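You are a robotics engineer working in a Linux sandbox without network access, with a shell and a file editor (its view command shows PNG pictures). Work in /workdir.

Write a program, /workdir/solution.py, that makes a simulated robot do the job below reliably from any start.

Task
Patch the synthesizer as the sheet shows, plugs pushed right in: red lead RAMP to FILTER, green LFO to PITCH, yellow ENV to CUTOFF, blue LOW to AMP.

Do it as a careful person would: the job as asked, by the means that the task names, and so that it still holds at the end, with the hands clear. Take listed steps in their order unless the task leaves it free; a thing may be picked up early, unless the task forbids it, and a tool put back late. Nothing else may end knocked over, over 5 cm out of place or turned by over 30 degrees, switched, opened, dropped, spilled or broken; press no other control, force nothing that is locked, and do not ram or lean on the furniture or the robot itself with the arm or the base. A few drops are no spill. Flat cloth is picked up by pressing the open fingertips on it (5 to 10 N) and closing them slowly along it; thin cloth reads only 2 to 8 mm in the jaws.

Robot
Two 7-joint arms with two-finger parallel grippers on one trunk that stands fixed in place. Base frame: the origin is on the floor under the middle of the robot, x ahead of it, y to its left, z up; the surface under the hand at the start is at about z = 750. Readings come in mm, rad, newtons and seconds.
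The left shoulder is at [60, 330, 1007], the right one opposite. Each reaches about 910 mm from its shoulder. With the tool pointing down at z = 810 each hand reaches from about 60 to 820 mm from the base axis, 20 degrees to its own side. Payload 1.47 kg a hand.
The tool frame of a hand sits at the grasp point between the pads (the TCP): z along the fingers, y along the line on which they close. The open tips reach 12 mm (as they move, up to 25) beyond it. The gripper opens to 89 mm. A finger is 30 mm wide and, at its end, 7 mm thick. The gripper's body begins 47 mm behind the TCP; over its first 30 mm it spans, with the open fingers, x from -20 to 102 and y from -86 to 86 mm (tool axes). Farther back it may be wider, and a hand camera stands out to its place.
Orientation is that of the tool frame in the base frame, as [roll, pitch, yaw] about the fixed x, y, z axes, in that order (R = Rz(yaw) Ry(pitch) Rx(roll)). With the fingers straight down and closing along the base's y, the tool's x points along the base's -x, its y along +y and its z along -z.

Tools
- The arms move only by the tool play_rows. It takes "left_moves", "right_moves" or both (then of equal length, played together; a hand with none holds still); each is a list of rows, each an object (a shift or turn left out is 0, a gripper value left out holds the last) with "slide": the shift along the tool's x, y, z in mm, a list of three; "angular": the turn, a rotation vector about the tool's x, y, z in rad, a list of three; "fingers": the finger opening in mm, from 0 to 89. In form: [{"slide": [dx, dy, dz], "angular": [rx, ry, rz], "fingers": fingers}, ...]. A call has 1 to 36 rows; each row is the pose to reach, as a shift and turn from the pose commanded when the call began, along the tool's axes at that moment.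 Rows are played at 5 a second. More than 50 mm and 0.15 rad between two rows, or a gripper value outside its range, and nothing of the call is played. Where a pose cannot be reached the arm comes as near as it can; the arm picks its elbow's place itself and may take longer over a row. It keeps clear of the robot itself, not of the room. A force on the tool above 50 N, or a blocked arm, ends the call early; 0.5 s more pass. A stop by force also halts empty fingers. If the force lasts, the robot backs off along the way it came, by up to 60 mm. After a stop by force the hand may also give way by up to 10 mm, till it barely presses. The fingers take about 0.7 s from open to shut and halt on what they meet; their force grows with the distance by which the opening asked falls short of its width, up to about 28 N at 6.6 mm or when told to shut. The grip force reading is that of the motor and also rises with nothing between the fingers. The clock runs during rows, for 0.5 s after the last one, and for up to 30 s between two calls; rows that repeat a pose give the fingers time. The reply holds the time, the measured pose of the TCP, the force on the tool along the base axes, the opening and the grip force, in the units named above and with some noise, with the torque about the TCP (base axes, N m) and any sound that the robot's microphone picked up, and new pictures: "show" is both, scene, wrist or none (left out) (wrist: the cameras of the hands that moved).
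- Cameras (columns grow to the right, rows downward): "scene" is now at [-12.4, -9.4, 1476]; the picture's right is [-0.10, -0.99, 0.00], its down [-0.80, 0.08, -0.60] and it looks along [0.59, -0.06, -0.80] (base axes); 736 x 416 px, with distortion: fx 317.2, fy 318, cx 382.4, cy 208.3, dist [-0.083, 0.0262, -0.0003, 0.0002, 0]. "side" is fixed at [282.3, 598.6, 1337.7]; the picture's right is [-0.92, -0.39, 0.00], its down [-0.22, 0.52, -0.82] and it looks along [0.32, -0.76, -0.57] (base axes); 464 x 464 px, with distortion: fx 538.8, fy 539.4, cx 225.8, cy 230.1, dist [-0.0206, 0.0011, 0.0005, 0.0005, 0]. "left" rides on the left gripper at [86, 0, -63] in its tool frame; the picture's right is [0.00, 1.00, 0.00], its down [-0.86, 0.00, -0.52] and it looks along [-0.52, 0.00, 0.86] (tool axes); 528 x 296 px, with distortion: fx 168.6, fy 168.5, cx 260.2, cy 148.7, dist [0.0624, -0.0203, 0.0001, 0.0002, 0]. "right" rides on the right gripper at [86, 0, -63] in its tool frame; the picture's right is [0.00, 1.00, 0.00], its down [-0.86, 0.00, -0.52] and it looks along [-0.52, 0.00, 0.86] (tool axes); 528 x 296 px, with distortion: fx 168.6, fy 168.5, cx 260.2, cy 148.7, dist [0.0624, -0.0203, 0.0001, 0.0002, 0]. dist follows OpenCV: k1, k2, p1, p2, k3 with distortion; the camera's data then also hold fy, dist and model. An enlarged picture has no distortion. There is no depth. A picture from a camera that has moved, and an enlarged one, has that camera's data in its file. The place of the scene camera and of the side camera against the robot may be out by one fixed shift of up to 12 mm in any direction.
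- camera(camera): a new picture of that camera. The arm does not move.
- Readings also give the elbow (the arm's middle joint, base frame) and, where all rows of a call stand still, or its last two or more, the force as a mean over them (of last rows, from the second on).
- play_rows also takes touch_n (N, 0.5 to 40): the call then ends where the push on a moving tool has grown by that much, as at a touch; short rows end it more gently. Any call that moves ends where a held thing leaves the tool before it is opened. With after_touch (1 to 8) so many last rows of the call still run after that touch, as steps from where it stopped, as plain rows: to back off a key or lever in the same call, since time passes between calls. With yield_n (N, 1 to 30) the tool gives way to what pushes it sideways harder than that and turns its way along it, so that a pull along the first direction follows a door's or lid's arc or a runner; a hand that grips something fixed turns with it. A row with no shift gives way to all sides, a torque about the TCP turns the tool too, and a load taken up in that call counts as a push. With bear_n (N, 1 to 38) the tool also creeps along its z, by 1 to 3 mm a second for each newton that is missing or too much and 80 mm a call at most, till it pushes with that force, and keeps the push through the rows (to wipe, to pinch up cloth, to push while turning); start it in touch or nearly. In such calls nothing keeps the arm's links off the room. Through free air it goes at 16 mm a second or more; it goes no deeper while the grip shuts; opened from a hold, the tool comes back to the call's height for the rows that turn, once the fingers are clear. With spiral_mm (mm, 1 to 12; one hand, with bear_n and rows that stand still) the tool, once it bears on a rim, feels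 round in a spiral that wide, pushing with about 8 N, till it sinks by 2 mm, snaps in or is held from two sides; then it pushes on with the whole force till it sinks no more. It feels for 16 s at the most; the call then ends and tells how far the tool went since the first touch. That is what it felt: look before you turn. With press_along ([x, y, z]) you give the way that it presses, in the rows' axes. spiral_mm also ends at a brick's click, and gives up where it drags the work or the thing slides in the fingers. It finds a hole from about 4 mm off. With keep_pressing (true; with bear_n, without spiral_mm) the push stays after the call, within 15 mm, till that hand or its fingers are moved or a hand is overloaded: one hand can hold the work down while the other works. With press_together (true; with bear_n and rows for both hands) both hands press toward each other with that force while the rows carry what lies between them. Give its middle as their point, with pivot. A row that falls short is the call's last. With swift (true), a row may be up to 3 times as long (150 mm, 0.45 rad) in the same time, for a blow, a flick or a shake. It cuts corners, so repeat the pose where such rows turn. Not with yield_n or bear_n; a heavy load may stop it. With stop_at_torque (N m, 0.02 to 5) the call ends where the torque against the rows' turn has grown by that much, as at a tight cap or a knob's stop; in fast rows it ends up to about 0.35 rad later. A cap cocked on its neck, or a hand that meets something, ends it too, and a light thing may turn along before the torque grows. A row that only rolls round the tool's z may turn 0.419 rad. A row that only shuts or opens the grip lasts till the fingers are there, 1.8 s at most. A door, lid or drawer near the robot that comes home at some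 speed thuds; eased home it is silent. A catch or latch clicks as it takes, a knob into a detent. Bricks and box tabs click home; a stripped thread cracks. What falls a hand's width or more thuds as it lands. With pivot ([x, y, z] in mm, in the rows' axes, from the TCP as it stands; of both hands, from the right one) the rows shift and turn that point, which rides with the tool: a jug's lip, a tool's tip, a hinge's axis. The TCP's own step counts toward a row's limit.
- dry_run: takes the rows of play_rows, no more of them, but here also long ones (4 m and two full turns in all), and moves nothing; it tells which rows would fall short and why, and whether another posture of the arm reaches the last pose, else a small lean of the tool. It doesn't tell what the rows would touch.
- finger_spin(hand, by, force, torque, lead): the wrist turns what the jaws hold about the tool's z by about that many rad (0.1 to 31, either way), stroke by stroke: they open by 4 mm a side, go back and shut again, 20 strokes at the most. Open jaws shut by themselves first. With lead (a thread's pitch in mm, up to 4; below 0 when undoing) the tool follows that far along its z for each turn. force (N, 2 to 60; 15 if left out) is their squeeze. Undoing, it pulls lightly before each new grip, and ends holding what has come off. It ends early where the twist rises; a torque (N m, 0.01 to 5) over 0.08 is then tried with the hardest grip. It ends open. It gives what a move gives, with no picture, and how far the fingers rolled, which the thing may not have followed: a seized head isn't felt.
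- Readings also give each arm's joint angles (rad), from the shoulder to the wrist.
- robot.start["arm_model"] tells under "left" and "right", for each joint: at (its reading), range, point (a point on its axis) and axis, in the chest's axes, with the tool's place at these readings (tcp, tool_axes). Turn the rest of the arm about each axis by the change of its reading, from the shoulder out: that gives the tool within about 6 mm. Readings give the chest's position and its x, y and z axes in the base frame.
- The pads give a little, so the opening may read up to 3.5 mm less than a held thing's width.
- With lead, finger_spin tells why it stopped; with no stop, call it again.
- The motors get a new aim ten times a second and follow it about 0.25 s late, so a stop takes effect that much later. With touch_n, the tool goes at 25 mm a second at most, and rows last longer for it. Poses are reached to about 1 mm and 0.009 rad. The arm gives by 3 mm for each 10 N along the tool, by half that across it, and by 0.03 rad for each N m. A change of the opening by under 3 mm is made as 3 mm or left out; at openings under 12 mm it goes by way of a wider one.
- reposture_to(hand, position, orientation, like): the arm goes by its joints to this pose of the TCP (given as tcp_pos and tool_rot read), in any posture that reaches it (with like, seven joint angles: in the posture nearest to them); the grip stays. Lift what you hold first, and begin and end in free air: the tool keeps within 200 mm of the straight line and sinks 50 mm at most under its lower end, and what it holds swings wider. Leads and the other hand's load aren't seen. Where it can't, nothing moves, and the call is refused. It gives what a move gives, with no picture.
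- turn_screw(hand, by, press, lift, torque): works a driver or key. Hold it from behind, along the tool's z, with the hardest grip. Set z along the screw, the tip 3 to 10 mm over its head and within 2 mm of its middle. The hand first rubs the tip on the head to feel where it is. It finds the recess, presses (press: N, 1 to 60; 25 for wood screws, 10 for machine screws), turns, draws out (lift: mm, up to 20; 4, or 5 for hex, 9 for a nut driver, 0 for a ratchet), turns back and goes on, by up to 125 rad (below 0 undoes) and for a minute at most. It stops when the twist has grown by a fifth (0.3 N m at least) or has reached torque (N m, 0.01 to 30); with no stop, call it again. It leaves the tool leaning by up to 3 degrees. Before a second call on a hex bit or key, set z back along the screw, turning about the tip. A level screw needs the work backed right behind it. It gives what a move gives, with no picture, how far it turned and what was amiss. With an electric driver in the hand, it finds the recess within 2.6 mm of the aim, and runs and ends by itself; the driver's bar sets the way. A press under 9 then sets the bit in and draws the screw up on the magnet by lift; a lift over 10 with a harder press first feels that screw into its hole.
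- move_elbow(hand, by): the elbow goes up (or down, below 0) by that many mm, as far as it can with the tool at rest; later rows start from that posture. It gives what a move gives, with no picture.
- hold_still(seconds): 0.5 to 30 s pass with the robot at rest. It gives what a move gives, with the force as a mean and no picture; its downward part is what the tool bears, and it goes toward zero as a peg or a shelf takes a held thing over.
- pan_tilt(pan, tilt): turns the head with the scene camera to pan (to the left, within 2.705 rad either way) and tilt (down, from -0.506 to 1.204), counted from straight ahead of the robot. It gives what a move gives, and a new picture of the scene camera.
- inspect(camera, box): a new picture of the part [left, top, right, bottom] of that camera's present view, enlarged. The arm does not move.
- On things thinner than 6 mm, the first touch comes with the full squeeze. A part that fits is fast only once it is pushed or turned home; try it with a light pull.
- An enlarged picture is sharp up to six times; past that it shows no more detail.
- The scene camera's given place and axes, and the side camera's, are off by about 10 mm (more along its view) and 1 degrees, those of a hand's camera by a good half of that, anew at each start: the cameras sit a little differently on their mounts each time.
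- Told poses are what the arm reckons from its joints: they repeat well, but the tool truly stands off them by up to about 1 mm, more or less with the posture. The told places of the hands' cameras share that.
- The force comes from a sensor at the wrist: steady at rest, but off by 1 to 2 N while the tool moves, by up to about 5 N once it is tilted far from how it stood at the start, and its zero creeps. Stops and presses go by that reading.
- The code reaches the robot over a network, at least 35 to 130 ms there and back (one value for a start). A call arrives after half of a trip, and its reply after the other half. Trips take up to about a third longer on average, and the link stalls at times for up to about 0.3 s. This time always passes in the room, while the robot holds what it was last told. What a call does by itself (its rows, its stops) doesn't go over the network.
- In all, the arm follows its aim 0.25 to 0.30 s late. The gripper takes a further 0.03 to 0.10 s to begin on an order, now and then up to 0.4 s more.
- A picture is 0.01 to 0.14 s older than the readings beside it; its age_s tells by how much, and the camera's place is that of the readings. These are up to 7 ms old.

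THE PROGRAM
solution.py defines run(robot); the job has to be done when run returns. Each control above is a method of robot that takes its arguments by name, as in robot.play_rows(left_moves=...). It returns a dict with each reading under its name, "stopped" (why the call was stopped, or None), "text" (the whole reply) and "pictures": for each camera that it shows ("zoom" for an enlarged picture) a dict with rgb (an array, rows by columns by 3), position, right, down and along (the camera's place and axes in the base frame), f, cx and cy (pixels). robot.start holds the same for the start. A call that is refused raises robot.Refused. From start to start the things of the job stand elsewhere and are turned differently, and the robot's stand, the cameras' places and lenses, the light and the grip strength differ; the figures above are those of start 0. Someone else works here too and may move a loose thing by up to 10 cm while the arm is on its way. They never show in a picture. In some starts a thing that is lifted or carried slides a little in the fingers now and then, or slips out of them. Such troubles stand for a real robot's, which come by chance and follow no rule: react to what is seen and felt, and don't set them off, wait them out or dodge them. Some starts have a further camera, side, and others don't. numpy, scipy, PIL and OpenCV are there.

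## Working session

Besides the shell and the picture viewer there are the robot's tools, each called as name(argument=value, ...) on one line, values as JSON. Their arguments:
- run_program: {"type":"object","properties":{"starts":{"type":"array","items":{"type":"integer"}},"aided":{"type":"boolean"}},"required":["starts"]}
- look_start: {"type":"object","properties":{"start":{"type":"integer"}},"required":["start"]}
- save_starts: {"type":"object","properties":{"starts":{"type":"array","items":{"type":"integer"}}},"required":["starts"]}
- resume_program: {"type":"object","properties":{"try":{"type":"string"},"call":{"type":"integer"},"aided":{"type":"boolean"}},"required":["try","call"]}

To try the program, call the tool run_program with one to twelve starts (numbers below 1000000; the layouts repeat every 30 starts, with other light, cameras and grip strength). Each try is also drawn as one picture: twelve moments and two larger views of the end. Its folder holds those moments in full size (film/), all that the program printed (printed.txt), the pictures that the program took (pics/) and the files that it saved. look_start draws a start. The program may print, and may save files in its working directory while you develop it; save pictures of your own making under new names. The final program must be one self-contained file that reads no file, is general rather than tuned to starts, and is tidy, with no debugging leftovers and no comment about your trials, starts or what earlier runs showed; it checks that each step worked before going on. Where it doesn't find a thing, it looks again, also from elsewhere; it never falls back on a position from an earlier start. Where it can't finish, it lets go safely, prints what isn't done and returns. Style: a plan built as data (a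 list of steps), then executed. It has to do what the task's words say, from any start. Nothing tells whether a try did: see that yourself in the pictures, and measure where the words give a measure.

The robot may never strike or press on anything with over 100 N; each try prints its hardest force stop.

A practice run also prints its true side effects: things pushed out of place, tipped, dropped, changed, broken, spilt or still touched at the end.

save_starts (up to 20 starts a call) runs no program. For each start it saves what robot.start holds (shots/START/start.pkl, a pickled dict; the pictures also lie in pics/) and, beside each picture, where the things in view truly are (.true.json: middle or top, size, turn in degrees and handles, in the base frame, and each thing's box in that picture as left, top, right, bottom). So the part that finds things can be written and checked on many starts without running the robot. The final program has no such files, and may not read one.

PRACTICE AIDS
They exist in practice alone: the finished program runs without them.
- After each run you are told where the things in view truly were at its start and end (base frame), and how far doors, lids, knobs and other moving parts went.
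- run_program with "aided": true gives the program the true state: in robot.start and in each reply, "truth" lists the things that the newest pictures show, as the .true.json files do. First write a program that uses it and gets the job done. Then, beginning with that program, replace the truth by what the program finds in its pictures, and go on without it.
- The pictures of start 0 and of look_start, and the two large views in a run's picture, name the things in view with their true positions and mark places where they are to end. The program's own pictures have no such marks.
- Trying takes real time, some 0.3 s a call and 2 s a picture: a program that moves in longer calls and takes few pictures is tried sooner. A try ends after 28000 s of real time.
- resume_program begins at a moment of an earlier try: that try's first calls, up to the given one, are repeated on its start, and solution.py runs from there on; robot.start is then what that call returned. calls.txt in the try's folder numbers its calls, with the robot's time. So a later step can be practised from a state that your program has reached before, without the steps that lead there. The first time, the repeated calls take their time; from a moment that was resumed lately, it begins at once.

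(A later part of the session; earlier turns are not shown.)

run_program(starts=[9,28,3,39,47,69,67], aided=true)

```text
start 9: the program ran to its end; ended at 31 s after 19 calls; force stops 0; side effects: yellow patch a is still touched; picture: runs/008_start9/film.png
truly, at the start (base frame, mm): red patch lead middle [598.0, 424.0, 753.0]; red plug middle [471.0, 391.0, 757.0], turned 114.0 degrees; red plug middle [488.0, 352.0, 757.0], turned 114.0 degrees; green patch lead middle [593.0, 344.0, 753.0]; green plug middle [476.0, 285.0, 757.0], turned 126.0 degrees; green plug middle [501.0, 251.0, 757.0], turned 126.0 degrees; yellow patch lead middle [551.0, -27.0, 753.0]; yellow plug middle [422.0, -6.0, 757.0], turned 90.0 degrees; yellow plug middle [421.0, -48.0, 757.0], turned 90.0 degrees; blue patch lead middle [625.0, -139.0, 753.0]; blue plug middle [493.0, -136.0, 757.0], turned 98.0 degrees; blue plug middle [499.0, -178.0, 757.0], turned 98.0 degrees; synthesizer tune knob middle [656.0, 156.0, 814.0], turned to 135.0 degrees (shut 0.0, open 270.0); patch synthesizer middle [597.0, 75.0, 779.0], turned -93.0 degrees; synthesizer speed knob middle [654.0, 100.0, 814.0], turned to 135.0 degrees (shut 0.0, open 270.0); synthesizer decay knob middle [651.0, 44.0, 814.0], turned to 135.0 degrees (shut 0.0, open 270.0)
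truly, at the end (base frame, mm): red patch lead middle [598.0, 424.0, 753.0]; red plug middle [471.0, 391.0, 757.0], turned 114.0 degrees; red plug middle [488.0, 352.0, 757.0], turned 114.0 degrees; green patch lead middle [593.0, 344.0, 753.0]; green plug middle [476.0, 285.0, 757.0], turned 126.0 degrees; green plug middle [501.0, 251.0, 757.0], turned 126.0 degrees; yellow patch lead middle [529.0, -4.0, 943.0]; yellow plug middle [466.0, -7.0, 1117.0], turned 89.0 degrees; yellow plug middle [467.0, -36.0, 772.0], turned -138.0 degrees; blue patch lead middle [625.0, -138.0, 753.0]; blue plug middle [494.0, -139.0, 757.0], turned 102.0 degrees; blue plug middle [499.0, -178.0, 757.0], turned 98.0 degrees; synthesizer level knob middle [670.0, -13.0, 814.0], turned to 135.0 degrees (shut 0.0, open 270.0); synthesizer decay knob middle [667.0, 42.0, 814.0], turned to 135.0 degrees (shut 0.0, open 270.0); synthesizer speed knob middle [663.0, 98.0, 814.0], turned to 135.0 degrees (shut 0.0, open 270.0); patch synthesizer middle [609.0, 66.0, 779.0], turned -86.0 degrees
truly, parts that move: synthesizer tune knob turns from 0 (shut) to 270 (open) degrees: 135 at the start, 135 to 135 on the way, 135 at the end; synthesizer speed knob turns from 0 (shut) to 270 (open) degrees: 135 at the start, 135 to 135 on the way, 135 at the end; synthesizer decay knob turns from 0 (shut) to 270 (open) degrees: 135 at the start, 135 to 135 on the way, 135 at the end; synthesizer level knob turns from 0 (shut) to 270 (open) degrees: 135 at the start, 135 to 135 on the way, 135 at the end
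   joints 6.4 0.072 None
shut 10.0 [437.3, -7.1, 775.4] F [0.1, 0.2, -0.2] T [-0.02, 0.0, -0.01] op 13.5 27.9 None {}
lift 11.8 [452.2, -5.5, 805.1] F [0.6, 0.1, -1.2] T [-0.02, 0.12, -0.01] op 13.5 28.0 None {}
lift 13.6 [467.1, -6.7, 835.7] F [1.5, 0.2, -7.6] T [0.0, 0.17, 0.01] op 13.5 27.5 None {}
lift 15.4 [479.8, -5.5, 866.2] F [0.4, -0.1, -6.2] T [-0.03, 0.2, -0.02] op 13.5 28.3 None {}
lift 17.0 [480.5, -5.8, 895.6] F [0.4, -0.1, -6.7] T [-0.02, 0.2, -0.01] op 13.5 27.7 None {}
lift 18.6 [481.1, -6.3, 925.4] F [0.4, 0.0, -5.8] T [-0.01, 0.18, 0.0] op 13.5 27.6 None {}
lift 20.4 [480.7, -6.2, 954.3] F [0.7, -0.1, -8.8] T [-0.04, 0.25, -0.01] op 13.5 28.4 None {}
lift 22.2 [479.7, -5.7, 985.8] F [0.9, 0.0, -10.1] T [-0.05, 0.29, -0.01] op 13.5 27.6 None {}
lift 23.9 [480.5, -5.9, 1016.6] F [0.7, -0.3, -8.8] T [0.0, 0.27, -0.02] op 13.5 28.1 None {}
s [('yellow plug', [465.0, -6.0, 999.0], 89.0, 97), ('yellow plug', [466.0, -134.0, 757.0], 110.0, 90), ('patch synthesizer', [603.0, 71.0, 781.0], -89.0, 2)]
lift 25.5 [481.2, -6.7, 1044.7] F [0.6, 0.1, -8.6] T [-0.11, 0.24, -0.02] op 13.5 28.0 None {}
lift 27.3 [480.2, -5.3, 1076.2] F [0.7, -0.2, -4.7] T [-0.09, 0.2, -0.01] op 13.5 27.7 None {}
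s [('yellow plug', [465.0, -6.0, 1058.0], 89.0, 97), ('yellow plug', [477.0, -133.0, 759.0], -55.0, 96), ('patch synthesizer', [606.0, 68.0, 779.0], -87.0, 0)]
lift 29.0 [480.5, -6.2, 1105.2] F [0.0, 0.3, -0.1] T [-0.05, 0.01, 0.0] op 13.5 27.9 None {}
lift 30.8 [481.2, -6.3, 1135.2] F [0.1, 0.2, 0.0] T [-0.04, 0.03, -0.01] op 13.5 27.4 None {}
end [('yellow plug', [466.0, -7.0, 1117.0], 89.0, 97), ('yellow plug', [467.0, -36.0, 772.0], -138.0, 55), ('patch synthesizer', [609.0, 66.0, 779.0], -86.0, 0)]

start 28: the program ran to its end; ended at 33 s after 19 calls; force stops 0; side effects: green patch b is still touched; picture: runs/008_start28/film.png
truly, at the start (base frame, mm): red patch lead middle [725.0, 268.0, 753.0]; red plug middle [599.0, 304.0, 757.0], turned 83.0 degrees; red plug middle [594.0, 263.0, 757.0], turned 83.0 degrees; green patch lead middle [659.0, 84.0, 753.0]; green plug middle [560.0, 171.0, 757.0], turned 58.0 degrees; green plug middle [538.0, 136.0, 758.0], turned 58.0 degrees; yellow patch lead middle [569.0, -204.0, 753.0]; yellow plug middle [446.0, -158.0, 757.0], turned 78.0 degrees; yellow plug middle [437.0, -199.0, 757.0], turned 78.0 degrees; blue patch lead middle [724.0, -291.0, 753.0]; blue plug middle [612.0, -332.0, 757.0], turned 122.0 degrees; blue plug middle [635.0, -368.0, 757.0], turned 122.0 degrees; synthesizer tune knob middle [682.0, 49.0, 814.0], turned to 135.0 degrees (shut 0.0, open 270.0); synthesizer speed knob middle [683.0, -7.0, 814.0], turned to 135.0 degrees (shut 0.0, open 270.0); patch synthesizer middle [628.0, -37.0, 779.0], turned -89.0 degrees; synthesizer decay knob middle [685.0, -63.0, 814.0], turned to 135.0 degrees (shut 0.0, open 270.0)
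truly, at the end (base frame, mm): red patch lead middle [725.0, 268.0, 753.0]; red plug middle [599.0, 304.0, 757.0], turned 83.0 degrees; red plug middle [594.0, 263.0, 757.0], turned 83.0 degrees; green patch lead middle [627.0, 74.0, 951.0]; green plug middle [606.0, 148.0, 775.0], turned -20.0 degrees; green plug middle [572.0, 115.0, 1119.0], turned 59.0 degrees; yellow patch lead middle [569.0, -205.0, 753.0]; yellow plug middle [446.0, -158.0, 757.0], turned 78.0 degrees; yellow plug middle [437.0, -199.0, 757.0], turned 78.0 degrees; blue patch lead middle [724.0, -291.0, 753.0]; blue plug middle [612.0, -332.0, 757.0], turned 122.0 degrees; blue plug middle [635.0, -368.0, 757.0], turned 122.0 degrees; synthesizer tune knob middle [644.0, 62.0, 814.0], turned to 135.0 degrees (shut 0.0, open 270.0); synthesizer speed knob middle [655.0, 7.0, 814.0], turned to 135.0 degrees (shut 0.0, open 270.0); synthesizer decay knob middle [667.0, -48.0, 814.0], turned to 135.0 degrees (shut 0.0, open 270.0); patch synthesizer middle [606.0, -32.0, 779.0], turned -78.0 degrees
truly, parts that move: synthesizer tune knob turns from 0 (shut) to 270 (open) degrees: 135 at the start, 135 to 135 on the way, 135 at the end; synthesizer speed knob turns from 0 (shut) to 270 (open) degrees: 135 at the start, 135 to 135 on the way, 135 at the end; synthesizer decay knob turns from 0 (shut) to 270 (open) degrees: 135 at the start, 135 to 135 on the way, 135 at the end
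   joints 5.9 0.028 None
shut 9.6 [551.7, 127.0, 776.0] F [-0.6, 0.0, 0.8] T [-0.05, -0.01, -0.01] op 13.9 27.4 None {}
lift 11.4 [562.5, 120.6, 804.7] F [2.3, -1.7, -5.2] T [0.06, 0.05, -0.01] op 13.6 27.6 None {}
lift 13.2 [574.0, 114.8, 837.8] F [2.1, -0.2, -6.7] T [0.05, 0.12, 0.02] op 13.6 27.8 None {}
lift 15.0 [585.0, 106.7, 867.4] F [1.7, 0.5, -7.0] T [0.1, 0.11, 0.03] op 13.6 27.5 None {}
lift 16.6 [584.6, 106.6, 896.4] F [2.0, 0.5, -6.8] T [0.08, 0.1, 0.04] op 13.6 28.0 None {}
lift 18.5 [585.6, 106.7, 925.3] F [1.2, 0.7, -9.0] T [0.13, 0.11, 0.03] op 13.6 27.7 None {}
lift 20.3 [584.4, 106.6, 956.9] F [1.3, 0.7, -10.2] T [0.13, 0.18, 0.03] op 13.6 27.8 None {}
lift 22.7 [584.7, 105.7, 987.9] F [0.8, 0.7, -9.9] T [0.11, 0.19, 0.02] op 13.6 27.7 None {}
lift 24.3 [585.3, 107.2, 1015.9] F [0.8, 0.2, -10.7] T [0.12, 0.2, 0.0] op 13.6 28.5 None {}
s [('green plug', [579.0, 198.0, 757.0], 56.0, 90), ('green plug', [572.0, 115.0, 998.0], 59.0, 98), ('patch synthesizer', [609.0, -42.0, 812.0], -79.0, 17)]
lift 27.0 [584.7, 106.3, 1045.9] F [0.0, 0.1, -0.3] T [0.0, 0.01, 0.0] op 13.6 27.7 None {}
lift 28.8 [584.7, 106.4, 1076.9] F [0.2, 0.3, -0.3] T [-0.03, 0.05, -0.01] op 13.6 28.0 None {}
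s [('green plug', [579.0, 205.0, 758.0], 19.0, 82), ('green plug', [571.0, 115.0, 1059.0], 59.0, 99), ('patch synthesizer', [606.0, -32.0, 779.0], -78.0, 0)]
lift 30.6 [585.3, 107.2, 1106.2] F [0.0, 0.1, -0.4] T [-0.01, 0.02, 0.0] op 13.6 27.8 None {}
lift 32.4 [585.5, 106.5, 1136.3] F [-0.1, 0.1, -0.4] T [-0.02, 0.0, 0.0] op 13.6 27.9 None {}
end [('green plug', [606.0, 148.0, 775.0], -20.0, 49), ('green plug', [572.0, 115.0, 1119.0], 59.0, 99), ('patch synthesizer', [606.0, -32.0, 779.0], -78.0, 0)]

start 3: the program ran to its end; ended at 32 s after 19 calls; force stops 0; side effects: yellow patch a is still touched; picture: runs/008_start3/film.png
truly, at the start (base frame, mm): red patch lead middle [575.0, 212.0, 753.0]; red plug middle [445.0, 235.0, 757.0], turned 89.0 degrees; red plug middle [445.0, 193.0, 757.0], turned 89.0 degrees; green patch lead middle [593.0, 127.0, 753.0]; green plug middle [475.0, 151.0, 757.0], turned 72.0 degrees; green plug middle [462.0, 111.0, 757.0], turned 72.0 degrees; yellow patch lead middle [563.0, -115.0, 753.0]; yellow plug middle [444.0, -172.0, 757.0], turned 124.0 degrees; yellow plug middle [467.0, -206.0, 757.0], turned 124.0 degrees; blue patch lead middle [596.0, -297.0, 753.0]; blue plug middle [469.0, -264.0, 757.0], turned 85.0 degrees; blue plug middle [465.0, -306.0, 757.0], turned 85.0 degrees; synthesizer tune knob middle [670.0, 54.0, 814.0], turned to 135.0 degrees (shut 0.0, open 270.0); synthesizer level knob middle [658.0, -113.0, 814.0], turned to 135.0 degrees (shut 0.0, open 270.0); synthesizer decay knob middle [662.0, -58.0, 814.0], turned to 135.0 degrees (shut 0.0, open 270.0); patch synthesizer middle [608.0, -25.0, 779.0], turned -94.0 degrees
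truly, at the end (base frame, mm): red patch lead middle [575.0, 212.0, 753.0]; red plug middle [445.0, 235.0, 757.0], turned 89.0 degrees; red plug middle [445.0, 193.0, 757.0], turned 89.0 degrees; green patch lead middle [593.0, 127.0, 753.0]; green plug middle [475.0, 151.0, 757.0], turned 72.0 degrees; green plug middle [462.0, 111.0, 757.0], turned 72.0 degrees; yellow patch lead middle [528.0, -138.0, 923.0]; yellow plug middle [481.0, -147.0, 1117.0], turned 124.0 degrees; yellow plug middle [581.0, -194.0, 762.0], turned 46.0 degrees; blue patch lead middle [596.0, -297.0, 753.0]; blue plug middle [469.0, -265.0, 757.0], turned 84.0 degrees; blue plug middle [465.0, -306.0, 757.0], turned 85.0 degrees; synthesizer level knob middle [680.0, -116.0, 814.0], turned to 135.0 degrees (shut 0.0, open 270.0); synthesizer decay knob middle [677.0, -60.0, 814.0], turned to 135.0 degrees (shut 0.0, open 270.0); patch synthesizer middle [620.0, -35.0, 779.0], turned -88.0 degrees; synthesizer speed knob middle [675.0, -4.0, 814.0], turned to 135.0 degrees (shut 0.0, open 270.0)
truly, parts that move: synthesizer tune knob turns from 0 (shut) to 270 (open) degrees: 135 at the start, 135 to 135 on the way, 135 at the end; synthesizer level knob turns from 0 (shut) to 270 (open) degrees: 135 at the start, 135 to 135 on the way, 135 at the end; synthesizer decay knob turns from 0 (shut) to 270 (open) degrees: 135 at the start, 135 to 135 on the way, 135 at the end; synthesizer speed knob turns from 0 (shut) to 270 (open) degrees: 135 at the start, 135 to 135 on the way, 135 at the end
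   joints 5.6 0.055 None
shut 9.6 [455.9, -163.2, 775.2] F [0.5, 0.0, 0.4] T [0.01, 0.05, 0.0] op 13.7 20.9 None {}
lift 11.4 [469.3, -155.6, 805.3] F [-0.4, -0.3, -0.8] T [0.0, 0.02, 0.0] op 13.7 20.9 None {}
lift 13.3 [481.9, -146.2, 835.5] F [1.7, 1.0, -7.3] T [-0.09, 0.21, 0.01] op 13.7 20.6 None {}
lift 15.2 [493.1, -138.7, 866.7] F [0.3, 0.2, -5.5] T [-0.05, 0.15, 0.0] op 13.7 21.3 None {}
lift 16.9 [494.4, -138.3, 895.7] F [0.4, 0.7, -5.5] T [-0.05, 0.14, 0.02] op 13.7 20.7 None {}
lift 18.6 [492.8, -138.8, 924.5] F [0.4, 1.1, -5.8] T [-0.05, 0.14, 0.02] op 13.7 21.0 None {}
lift 20.5 [494.3, -138.7, 955.3] F [0.5, 0.9, -6.4] T [-0.01, 0.16, 0.02] op 13.7 20.7 None {}
lift 22.4 [493.4, -138.6, 985.8] F [0.4, 0.8, -6.2] T [-0.07, 0.16, 0.01] op 13.7 20.8 None {}
lift 24.0 [493.6, -138.1, 1014.7] F [0.8, -0.1, -8.5] T [-0.06, 0.24, 0.01] op 13.7 20.7 None {}
s [('yellow plug', [481.0, -146.0, 997.0], 123.0, 96), ('yellow plug', [487.0, -239.0, 757.0], 122.0, 90), ('patch synthesizer', [615.0, -31.0, 779.0], -91.0, 0)]
lift 26.1 [494.3, -138.1, 1046.3] F [0.4, 0.1, -7.5] T [-0.09, 0.18, 0.0] op 13.7 20.5 None {}
lift 27.8 [493.8, -139.3, 1075.3] F [0.6, 0.4, -7.5] T [-0.16, 0.2, 0.0] op 13.7 20.6 None {}
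s [('yellow plug', [481.0, -147.0, 1058.0], 124.0, 97), ('yellow plug', [625.0, -194.0, 760.0], 45.0, 99), ('patch synthesizer', [618.0, -33.0, 779.0], -89.0, 0)]
lift 29.8 [493.7, -138.0, 1107.4] F [0.4, -0.3, -3.6] T [-0.01, 0.11, 0.0] op 13.7 20.8 None {}
lift 31.5 [493.6, -138.8, 1135.0] F [0.8, -0.6, -4.1] T [-0.05, 0.17, -0.01] op 13.7 20.9 None {}
end [('yellow plug', [481.0, -147.0, 1117.0], 124.0, 97), ('yellow plug', [581.0, -194.0, 762.0], 46.0, 102), ('patch synthesizer', [620.0, -35.0, 779.0], -88.0, 0)]

start 39: the program ran to its end; ended at 38 s after 23 calls; force stops 0; side effects: yellow patch b is still touched; picture: runs/008_start39/film.png
truly, at the start (base frame, mm): red patch lead middle [598.0, 424.0, 753.0]; red plug middle [471.0, 390.0, 757.0], turned 114.0 degrees; red plug middle [488.0, 352.0, 757.0], turned 114.0 degrees; green patch lead middle [594.0, 344.0, 753.0]; green plug middle [476.0, 284.0, 757.0], turned 126.0 degrees; green plug middle [501.0, 251.0, 757.0], turned 126.0 degrees; yellow patch lead middle [551.0, -28.0, 753.0]; yellow plug middle [422.0, -6.0, 757.0], turned 90.0 degrees; yellow plug middle [421.0, -48.0, 757.0], turned 90.0 degrees; blue patch lead middle [625.0, -139.0, 753.0]; blue plug middle [493.0, -136.0, 757.0], turned 98.0 degrees; blue plug middle [499.0, -178.0, 757.0], turned 98.0 degrees; synthesizer level knob middle [649.0, -12.0, 814.0], turned to 135.0 degrees (shut 0.0, open 270.0); synthesizer decay knob middle [651.0, 44.0, 814.0], turned to 135.0 degrees (shut 0.0, open 270.0); patch synthesizer middle [597.0, 75.0, 779.0], turned -93.0 degrees; synthesizer speed knob middle [654.0, 100.0, 814.0], turned to 135.0 degrees (shut 0.0, open 270.0)
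truly, at the end (base frame, mm): red patch lead middle [598.0, 424.0, 753.0]; red plug middle [471.0, 390.0, 757.0], turned 114.0 degrees; red plug middle [488.0, 352.0, 757.0], turned 114.0 degrees; green patch lead middle [594.0, 344.0, 753.0]; green plug middle [476.0, 284.0, 757.0], turned 126.0 degrees; green plug middle [501.0, 251.0, 757.0], turned 126.0 degrees; yellow patch lead middle [406.0, -103.0, 756.0]; yellow plug middle [354.0, 56.0, 757.0], turned 34.0 degrees; yellow plug middle [254.0, -168.0, 771.0], turned 90.0 degrees; blue patch lead middle [624.0, -139.0, 753.0]; blue plug middle [492.0, -138.0, 757.0], turned 100.0 degrees; blue plug middle [499.0, -178.0, 757.0], turned 98.0 degrees; patch synthesizer middle [596.0, 77.0, 779.0], turned -93.0 degrees; synthesizer tune knob middle [657.0, 158.0, 814.0], turned to 135.0 degrees (shut 0.0, open 270.0); synthesizer speed knob middle [654.0, 102.0, 814.0], turned to 135.0 degrees (shut 0.0, open 270.0); synthesizer decay knob middle [650.0, 46.0, 814.0], turned to 135.0 degrees (shut 0.0, open 270.0)
truly, parts that move: synthesizer level knob turns from 0 (shut) to 270 (open) degrees: 135 at the start, 135 to 135 on the way, 135 at the end; synthesizer decay knob turns from 0 (shut) to 270 (open) degrees: 135 at the start, 135 to 135 on the way, 135 at the end; synthesizer speed knob turns from 0 (shut) to 270 (open) degrees: 135 at the start, 135 to 135 on the way, 135 at the end; synthesizer tune knob turns from 0 (shut) to 270 (open) degrees: 135 at the start, 135 to 135 on the way, 135 at the end
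   joints 6.1 0.04 None
shut 9.9 [437.0, -47.7, 775.9] F [0.4, -0.3, 0.4] T [-0.02, -0.01, 0.0] op 13.6 28.0 None {}
   joints 11.6 0.009 None
touch 15.7 [504.4, 204.1, 791.7] F [-0.1, 0.2, 0.0] T [-0.01, 0.01, -0.01] op 29.6 0.0 stopped in row 8 (left hand): the force on the tool changed by as much as was asked; the commanded pose now lies on the row's line, as far along as the tool got {}
[-99.23 124.08  41.7 ]
shut 17.5 [504.2, 202.8, 791.8] F [-0.1, -2.7, 0.0] T [-0.06, 0.0, -0.03] op 10.9 28.0 None {}
up 19.2 [504.1, 202.8, 792.6] F [3.3, -4.2, -8.6] T [-0.11, 0.04, -0.02] op 10.9 27.9 None {}
up 21.1 [503.5, 203.3, 798.3] F [3.6, -5.6, -12.0] T [0.06, 0.17, -0.06] op 10.9 27.9 None {}
up 22.7 [503.3, 202.9, 802.7] F [2.9, -4.4, -12.2] T [0.17, 0.24, -0.05] op 10.9 27.5 None {}
up [('yellow plug', [422.0, -6.0, 757.0], 90.0, 90), ('yellow plug', [421.0, -48.0, 757.0], 90.0, 91), ('patch synthesizer', [596.0, 75.0, 784.0], -93.0, 3)]
pull 24.8 [403.2, -71.9, 789.7] F [0.2, -0.1, -0.4] T [0.0, 0.03, 0.0] op 13.6 27.3 None {}
     hold 24.8 [503.2, 203.0, 802.7] F [2.7, -4.2, -12.2] T [0.15, 0.23, -0.05] op 10.9 27.7 None {}
pull 26.8 [370.0, -96.1, 790.9] F [0.3, 0.0, -0.4] T [-0.01, 0.06, 0.01] op 13.6 27.9 None {}
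     hold 26.8 [503.2, 203.1, 802.7] F [2.6, -4.0, -12.0] T [0.15, 0.24, -0.06] op 10.9 28.3 None {}
pull 28.9 [337.3, -119.9, 790.2] F [0.2, 0.2, -0.5] T [-0.03, 0.03, 0.01] op 13.6 28.1 None {}
     hold 28.9 [503.2, 203.1, 802.7] F [2.6, -4.0, -11.9] T [0.14, 0.23, -0.06] op 10.9 28.1 None {}
pull 30.9 [303.4, -143.9, 791.0] F [0.2, 0.1, -0.5] T [-0.01, 0.02, 0.01] op 13.6 27.3 None {}
     hold 30.9 [503.4, 203.3, 802.9] F [2.7, -4.3, -12.0] T [0.19, 0.25, -0.08] op 10.9 27.6 None {}
pull 32.9 [270.0, -167.9, 789.6] F [0.0, 0.0, -0.4] T [0.0, 0.0, 0.01] op 13.6 28.0 None {}
     hold 32.9 [503.4, 203.3, 802.9] F [2.6, -4.1, -12.1] T [0.17, 0.26, -0.09] op 10.9 28.2 None {}
pulled [('yellow plug', [354.0, 56.0, 757.0], 35.0, 90), ('yellow plug', [254.0, -168.0, 771.0], 90.0, 90), ('patch synthesizer', [596.0, 76.0, 784.0], -93.0, 3)]
end [('yellow plug', [354.0, 56.0, 757.0], 34.0, 90), ('yellow plug', [254.0, -168.0, 771.0], 90.0, 90), ('patch synthesizer', [596.0, 77.0, 779.0], -93.0, 0)]

start 47: the program ran to its end; ended at 37 s after 23 calls; force stops 0; side effects: synth is still touched; green patch a is still touched; picture: runs/008_start47/film.png
truly, at the start (base frame, mm): red patch lead middle [621.0, 180.0, 753.0]; red plug middle [490.0, 178.0, 757.0], turned 100.0 degrees; red plug middle [497.0, 137.0, 757.0], turned 100.0 degrees; green patch lead middle [649.0, 30.0, 753.0]; green plug middle [517.0, 39.0, 758.0], turned 96.0 degrees; green plug middle [522.0, -3.0, 758.0], turned 95.0 degrees; yellow patch lead middle [594.0, -134.0, 801.0]; yellow plug middle [492.0, -164.0, 757.0], turned 106.0 degrees; yellow plug middle [504.0, -205.0, 757.0], turned 106.0 degrees; blue patch lead middle [709.0, -273.0, 753.0]; blue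 plug middle [590.0, -329.0, 757.0], turned 125.0 degrees; blue plug middle [614.0, -364.0, 757.0], turned 125.0 degrees; synthesizer level knob middle [741.0, -159.0, 814.0], turned to 135.0 degrees (shut 0.0, open 270.0); synthesizer decay knob middle [740.0, -103.0, 814.0], turned to 135.0 degrees (shut 0.0, open 270.0); patch synthesizer middle [684.0, -76.0, 779.0], turned -89.0 degrees; synthesizer speed knob middle [739.0, -47.0, 814.0], turned to 135.0 degrees (shut 0.0, open 270.0)
truly, at the end (base frame, mm): red patch lead middle [618.0, 185.0, 753.0]; red plug middle [490.0, 178.0, 757.0], turned 100.0 degrees; red plug middle [489.0, 162.0, 757.0], turned 96.0 degrees; green patch lead middle [521.0, 111.0, 756.0]; green plug middle [357.0, 143.0, 773.0], turned 96.0 degrees; green plug middle [490.0, -45.0, 757.0], turned 149.0 degrees; yellow patch lead middle [576.0, -94.0, 774.0]; yellow plug middle [490.0, -159.0, 757.0], turned 105.0 degrees; yellow plug middle [511.0, -198.0, 757.0], turned 122.0 degrees; blue patch lead middle [709.0, -273.0, 753.0]; blue plug middle [590.0, -329.0, 757.0], turned 125.0 degrees; blue plug middle [614.0, -364.0, 757.0], turned 125.0 degrees; patch synthesizer middle [684.0, -79.0, 779.0], turned -88.0 degrees; synthesizer level knob middle [742.0, -161.0, 814.0], turned to 135.0 degrees (shut 0.0, open 270.0); synthesizer decay knob middle [741.0, -105.0, 814.0], turned to 135.0 degrees (shut 0.0, open 270.0); synthesizer speed knob middle [739.0, -49.0, 814.0], turned to 135.0 degrees (shut 0.0, open 270.0)
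truly, parts that move: synthesizer level knob turns from 0 (shut) to 270 (open) degrees: 135 at the start, 135 to 135 on the way, 135 at the end; synthesizer decay knob turns from 0 (shut) to 270 (open) degrees: 135 at the start, 135 to 135 on the way, 135 at the end; synthesizer speed knob turns from 0 (shut) to 270 (open) degrees: 135 at the start, 135 to 135 on the way, 135 at the end; synthesizer tune knob turns from 0 (shut) to 270 (open) degrees: 135 at the start, 135 to 135 on the way, 135 at the end
   joints 6.2 0.004 None
shut 9.6 [531.6, 39.9, 776.5] F [-0.2, -0.4, -0.2] T [0.03, 0.01, 0.0] op 13.9 24.4 None {}
   joints 11.7 0.017 None
touch 15.7 [588.0, -202.0, 792.6] F [-0.8, 0.0, 0.1] T [-0.01, -0.05, 0.01] op 29.5 0.1 stopped in row 8 (right hand): the force on the tool changed by as much as was asked; the commanded pose now lies on the row's line, as far along as the tool got {}
[ -98.18 -124.31   42.6 ]
shut 17.3 [587.7, -201.2, 792.7] F [-1.0, 1.3, 2.1] T [0.07, -0.08, 0.04] op 10.8 24.9 None {}
up 18.8 [587.8, -201.2, 793.1] F [3.1, 2.6, -5.8] T [0.04, -0.1, 0.08] op 10.8 24.3 None {}
up 20.6 [585.9, -199.7, 797.2] F [3.7, 6.0, -11.7] T [0.0, 0.07, 0.04] op 10.8 24.7 None {}
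up 22.4 [586.5, -201.7, 803.1] F [3.1, 4.8, -12.0] T [-0.03, 0.15, 0.08] op 10.8 24.9 None {}
up [('green plug', [518.0, 39.0, 758.0], 96.0, 92), ('green plug', [521.0, -3.0, 757.0], 95.0, 90), ('patch synthesizer', [683.0, -77.0, 784.0], -89.0, 2)]
pull 24.4 [500.5, 61.0, 791.7] F [0.1, -0.2, -0.4] T [0.04, 0.01, 0.0] op 13.9 25.1 None {}
     hold 24.4 [586.6, -201.8, 803.9] F [3.7, 5.9, -12.4] T [-0.1, 0.16, 0.08] op 10.8 25.2 None {}
pull 26.2 [467.9, 81.8, 791.6] F [0.2, -0.3, -0.4] T [0.05, 0.02, 0.0] op 13.9 25.4 None {}
     hold 26.2 [586.6, -202.0, 803.9] F [3.4, 5.5, -12.5] T [-0.07, 0.14, 0.09] op 10.8 24.9 None {}
pull 28.0 [435.0, 103.0, 791.0] F [0.5, -0.3, -0.4] T [0.05, 0.06, 0.0] op 13.9 24.8 None {}
     hold 28.0 [586.6, -202.0, 803.9] F [3.6, 5.3, -12.3] T [-0.04, 0.17, 0.09] op 10.8 24.8 None {}
pull 29.8 [403.5, 122.5, 791.8] F [0.2, -0.4, -0.3] T [0.05, 0.02, 0.0] op 13.9 24.7 None {}
     hold 29.8 [586.5, -202.1, 803.9] F [3.4, 5.7, -12.1] T [-0.12, 0.14, 0.07] op 10.8 24.6 None {}
pull 31.6 [371.4, 144.5, 791.9] F [0.3, -0.4, -0.4] T [0.06, 0.04, 0.0] op 13.9 24.7 None {}
     hold 31.6 [586.5, -202.2, 803.9] F [3.3, 5.6, -12.1] T [-0.13, 0.17, 0.1] op 10.8 24.5 None {}
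pulled [('green plug', [357.0, 143.0, 773.0], 96.0, 92), ('green plug', [490.0, -45.0, 757.0], 149.0, 90), ('patch synthesizer', [683.0, -77.0, 784.0], -89.0, 3)]
end [('green plug', [357.0, 143.0, 773.0], 96.0, 92), ('green plug', [490.0, -45.0, 757.0], 149.0, 90), ('patch synthesizer', [684.0, -79.0, 779.0], -88.0, 0)]

start 69: the program ran to its end; ended at 39 s after 22 calls; force stops 0; side effects: yellow patch b is still touched; picture: runs/008_start69/film.png
truly, at the start (base frame, mm): red patch lead middle [598.0, 424.0, 753.0]; red plug middle [471.0, 390.0, 757.0], turned 114.0 degrees; red plug middle [488.0, 352.0, 757.0], turned 114.0 degrees; green patch lead middle [594.0, 344.0, 753.0]; green plug middle [476.0, 284.0, 757.0], turned 126.0 degrees; green plug middle [501.0, 251.0, 757.0], turned 126.0 degrees; yellow patch lead middle [551.0, -28.0, 753.0]; yellow plug middle [422.0, -6.0, 757.0], turned 90.0 degrees; yellow plug middle [421.0, -48.0, 757.0], turned 90.0 degrees; blue patch lead middle [625.0, -139.0, 753.0]; blue plug middle [493.0, -136.0, 757.0], turned 98.0 degrees; blue plug middle [499.0, -178.0, 757.0], turned 98.0 degrees; synthesizer level knob middle [649.0, -12.0, 814.0], turned to 135.0 degrees (shut 0.0, open 270.0); synthesizer decay knob middle [651.0, 44.0, 814.0], turned to 135.0 degrees (shut 0.0, open 270.0); patch synthesizer middle [597.0, 75.0, 779.0], turned -93.0 degrees; synthesizer speed knob middle [654.0, 100.0, 814.0], turned to 135.0 degrees (shut 0.0, open 270.0)
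truly, at the end (base frame, mm): red patch lead middle [598.0, 424.0, 753.0]; red plug middle [471.0, 390.0, 757.0], turned 114.0 degrees; red plug middle [488.0, 352.0, 757.0], turned 114.0 degrees; green patch lead middle [594.0, 344.0, 753.0]; green plug middle [476.0, 284.0, 757.0], turned 126.0 degrees; green plug middle [501.0, 251.0, 757.0], turned 126.0 degrees; yellow patch lead middle [446.0, -70.0, 759.0]; yellow plug middle [422.0, -4.0, 757.0], turned 99.0 degrees; yellow plug middle [261.0, -164.0, 775.0], turned 91.0 degrees; blue patch lead middle [625.0, -139.0, 753.0]; blue plug middle [493.0, -136.0, 757.0], turned 98.0 degrees; blue plug middle [499.0, -178.0, 757.0], turned 98.0 degrees; patch synthesizer middle [608.0, 74.0, 779.0], turned -95.0 degrees; synthesizer tune knob middle [671.0, 152.0, 814.0], turned to 135.0 degrees (shut 0.0, open 270.0); synthesizer speed knob middle [666.0, 97.0, 814.0], turned to 135.0 degrees (shut 0.0, open 270.0); synthesizer decay knob middle [661.0, 41.0, 814.0], turned to 135.0 degrees (shut 0.0, open 270.0)
truly, parts that move: synthesizer level knob turns from 0 (shut) to 270 (open) degrees: 135 at the start, 135 to 135 on the way, 135 at the end; synthesizer decay knob turns from 0 (shut) to 270 (open) degrees: 135 at the start, 135 to 135 on the way, 135 at the end; synthesizer speed knob turns from 0 (shut) to 270 (open) degrees: 135 at the start, 135 to 135 on the way, 135 at the end; synthesizer tune knob turns from 0 (shut) to 270 (open) degrees: 135 at the start, 135 to 135 on the way, 135 at the end
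   joints 6.6 0.042 None
shut 10.0 [436.6, -47.3, 775.9] F [-0.1, 0.1, -0.2] T [0.0, -0.03, -0.01] op 13.5 28.8 None {}
   joints 11.7 0.031 None
touch 15.9 [502.0, 140.3, 814.3] F [-0.6, 0.4, 0.0] T [-0.02, 0.0, 0.02] op 40.5 0.1 stopped in row 9 (left hand): the force on the tool changed by as much as was asked; the commanded pose now lies on the row's line, as far along as the tool got {}
[-98.29  60.24  64.3 ]
up 17.6 [502.3, 140.0, 814.3] F [-9.3, 1.5, 4.0] T [0.08, 0.02, 0.23] op 40.8 0.9 None {}
up 19.7 [507.1, 140.9, 814.5] F [-9.9, 2.1, -2.2] T [0.04, 0.11, -0.2] op 40.0 0.0 None {}
up 22.1 [512.0, 140.6, 820.7] F [-9.2, 2.9, -4.8] T [0.08, 0.19, -0.19] op 39.5 0.1 None {}
up 24.1 [512.5, 139.7, 824.3] F [-12.8, 3.5, -6.6] T [0.16, 0.33, -0.28] op 39.5 0.0 None {}
up [('yellow plug', [422.0, -6.0, 757.0], 90.0, 90), ('yellow plug', [421.0, -47.0, 757.0], 90.0, 91), ('patch synthesizer', [605.0, 74.0, 779.0], -95.0, 0)]
pull 26.2 [406.4, -71.9, 791.5] F [5.1, 1.2, -1.4] T [-0.01, -0.09, 0.02] op 13.5 28.3 None {}
     hold 26.2 [515.1, 138.4, 826.7] F [-8.7, 1.5, -4.5] T [0.1, 0.24, -0.22] op 40.0 0.0 None {}
pull 28.2 [369.3, -94.9, 790.5] F [4.4, 1.4, -1.0] T [0.02, -0.09, 0.05] op 13.5 28.7 None {}
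     hold 28.2 [515.2, 138.2, 827.0] F [-8.7, 1.3, -4.1] T [0.12, 0.25, -0.22] op 40.0 0.0 None {}
pull 30.2 [336.3, -120.1, 791.1] F [3.7, 1.7, -0.7] T [0.03, -0.05, 0.05] op 13.5 27.7 None {}
     hold 30.2 [515.2, 138.1, 827.1] F [-8.6, 1.2, -4.0] T [0.11, 0.26, -0.22] op 40.0 0.1 None {}
pull 32.2 [302.7, -143.8, 790.1] F [3.1, 1.8, -0.6] T [0.01, -0.06, 0.06] op 13.5 27.6 None {}
     hold 32.2 [515.2, 138.1, 827.1] F [-8.6, 1.2, -3.9] T [0.09, 0.26, -0.23] op 40.0 0.1 None {}
pull 34.2 [275.2, -164.2, 793.8] F [11.2, 5.7, -1.7] T [0.14, -0.19, 0.16] op 13.5 27.7 None {}
     hold 34.2 [515.3, 138.1, 827.2] F [-9.0, 1.4, -3.6] T [0.08, 0.27, -0.23] op 40.0 0.2 None {}
pulled [('yellow plug', [422.0, -4.0, 757.0], 99.0, 90), ('yellow plug', [261.0, -164.0, 775.0], 90.0, 90), ('patch synthesizer', [608.0, 73.0, 779.0], -95.0, 0)]
end [('yellow plug', [422.0, -4.0, 757.0], 99.0, 90), ('yellow plug', [261.0, -164.0, 775.0], 91.0, 90), ('patch synthesizer', [608.0, 74.0, 779.0], -95.0, 0)]

start 67: the program ran to its end; ended at 40 s after 22 calls; force stops 0; side effects: yellow patch b is still touched; picture: runs/008_start67/film.png
truly, at the start (base frame, mm): red patch lead middle [505.0, 252.0, 753.0]; red plug middle [378.0, 215.0, 757.0], turned 115.0 degrees; red plug middle [396.0, 177.0, 757.0], turned 115.0 degrees; green patch lead middle [715.0, 144.0, 753.0]; green plug middle [590.0, 183.0, 757.0], turned 81.0 degrees; green plug middle [583.0, 142.0, 757.0], turned 81.0 degrees; yellow patch lead middle [516.0, -129.0, 753.0]; yellow plug middle [393.0, -83.0, 757.0], turned 79.0 degrees; yellow plug middle [384.0, -124.0, 757.0], turned 79.0 degrees; blue patch lead middle [548.0, -207.0, 753.0]; blue plug middle [417.0, -201.0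, 757.0], turned 97.0 degrees; blue plug middle [421.0, -242.0, 757.0], turned 97.0 degrees; synthesizer level knob middle [630.0, -104.0, 814.0], turned to 135.0 degrees (shut 0.0, open 270.0); synthesizer decay knob middle [627.0, -48.0, 814.0], turned to 135.0 degrees (shut 0.0, open 270.0); synthesizer tune knob middle [621.0, 63.0, 814.0], turned to 135.0 degrees (shut 0.0, open 270.0); patch synthesizer middle [570.0, -23.0, 779.0], turned -87.0 degrees
truly, at the end (base frame, mm): red patch lead middle [505.0, 252.0, 753.0]; red plug middle [378.0, 215.0, 757.0], turned 115.0 degrees; red plug middle [396.0, 177.0, 757.0], turned 115.0 degrees; green patch lead middle [715.0, 144.0, 753.0]; green plug middle [590.0, 183.0, 757.0], turned 81.0 degrees; green plug middle [583.0, 142.0, 757.0], turned 81.0 degrees; yellow patch lead middle [426.0, -153.0, 759.0]; yellow plug middle [392.0, -82.0, 757.0], turned 83.0 degrees; yellow plug middle [237.0, -212.0, 773.0], turned 80.0 degrees; blue patch lead middle [548.0, -207.0, 753.0]; blue plug middle [417.0, -201.0, 757.0], turned 97.0 degrees; blue plug middle [421.0, -242.0, 757.0], turned 97.0 degrees; patch synthesizer middle [581.0, -23.0, 779.0], turned -90.0 degrees; synthesizer speed knob middle [637.0, 5.0, 814.0], turned to 135.0 degrees (shut 0.0, open 270.0); synthesizer tune knob middle [637.0, 61.0, 814.0], turned to 135.0 degrees (shut 0.0, open 270.0); synthesizer decay knob middle [637.0, -51.0, 814.0], turned to 135.0 degrees (shut 0.0, open 270.0)
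truly, parts that move: synthesizer level knob turns from 0 (shut) to 270 (open) degrees: 135 at the start, 135 to 135 on the way, 135 at the end; synthesizer decay knob turns from 0 (shut) to 270 (open) degrees: 135 at the start, 135 to 135 on the way, 135 at the end; synthesizer tune knob turns from 0 (shut) to 270 (open) degrees: 135 at the start, 135 to 135 on the way, 135 at the end; synthesizer speed knob turns from 0 (shut) to 270 (open) degrees: 135 at the start, 135 to 135 on the way, 135 at the end
   joints 7.2 0.007 None
shut 10.9 [399.7, -126.3, 775.7] F [0.1, 0.1, 0.0] T [0.0, 0.0, 0.01] op 14.0 27.8 None {}
   joints 12.6 0.047 None
touch 17.1 [469.5, 31.2, 815.3] F [-0.2, -0.2, 0.3] T [0.03, 0.02, 0.01] op 40.4 0.0 stopped in row 9 (left hand): the force on the tool changed by as much as was asked; the commanded pose now lies on the row's line, as far along as the tool got {}
[-97.53  59.39  65.3 ]
up 18.9 [469.6, 31.0, 815.3] F [-7.8, 0.5, 3.4] T [0.07, 0.05, 0.11] op 40.4 0.5 None {}
up 21.1 [473.4, 31.5, 815.9] F [-11.1, 0.8, -0.7] T [0.01, 0.07, -0.2] op 40.0 0.1 None {}
up 23.6 [479.7, 33.0, 820.8] F [-9.0, 1.5, -4.6] T [0.14, 0.22, -0.2] op 39.6 0.0 None {}
up 25.7 [482.8, 32.4, 827.8] F [-9.4, 0.9, -4.2] T [0.17, 0.27, -0.23] op 39.6 0.1 None {}
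up [('yellow plug', [393.0, -83.0, 757.0], 79.0, 90), ('yellow plug', [384.0, -123.0, 757.0], 79.0, 90), ('patch synthesizer', [581.0, -23.0, 779.0], -90.0, 0)]
pull 27.8 [370.1, -144.7, 790.3] F [3.4, 0.0, -1.1] T [0.04, -0.05, 0.03] op 13.6 27.8 None {}
     hold 27.8 [483.0, 32.0, 828.0] F [-10.1, 2.0, -2.6] T [0.12, 0.31, -0.23] op 39.6 0.1 None {}
pull 29.7 [339.2, -162.3, 791.5] F [4.1, 0.6, -0.9] T [0.01, -0.02, 0.05] op 13.6 27.8 None {}
     hold 29.7 [483.2, 31.6, 828.1] F [-9.4, 0.8, -3.1] T [0.1, 0.26, -0.23] op 40.0 0.1 None {}
pull 31.6 [307.8, -181.0, 790.6] F [3.1, 1.3, -0.4] T [-0.05, 0.0, 0.05] op 13.6 27.5 None {}
     hold 31.6 [483.2, 31.6, 828.1] F [-8.3, 0.2, -4.4] T [0.15, 0.29, -0.21] op 40.0 0.0 None {}
pull 33.5 [278.5, -197.9, 790.1] F [3.0, 0.9, -0.4] T [0.03, -0.04, 0.06] op 13.6 27.6 None {}
     hold 33.5 [483.2, 31.6, 828.1] F [-9.2, 0.6, -3.3] T [0.12, 0.28, -0.23] op 40.0 0.1 None {}
pull 35.3 [252.1, -215.0, 792.1] F [9.1, 3.0, -1.3] T [0.06, -0.14, 0.14] op 13.6 27.6 None {}
     hold 35.3 [483.2, 31.6, 828.0] F [-9.5, 0.8, -3.2] T [0.09, 0.28, -0.24] op 40.0 0.1 None {}
pulled [('yellow plug', [392.0, -82.0, 757.0], 83.0, 90), ('yellow plug', [237.0, -212.0, 773.0], 80.0, 90), ('patch synthesizer', [581.0, -23.0, 779.0], -90.0, 0)]
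end [('yellow plug', [392.0, -82.0, 757.0], 83.0, 90), ('yellow plug', [237.0, -212.0, 773.0], 80.0, 90), ('patch synthesizer', [581.0, -23.0, 779.0], -90.0, 0)]
```

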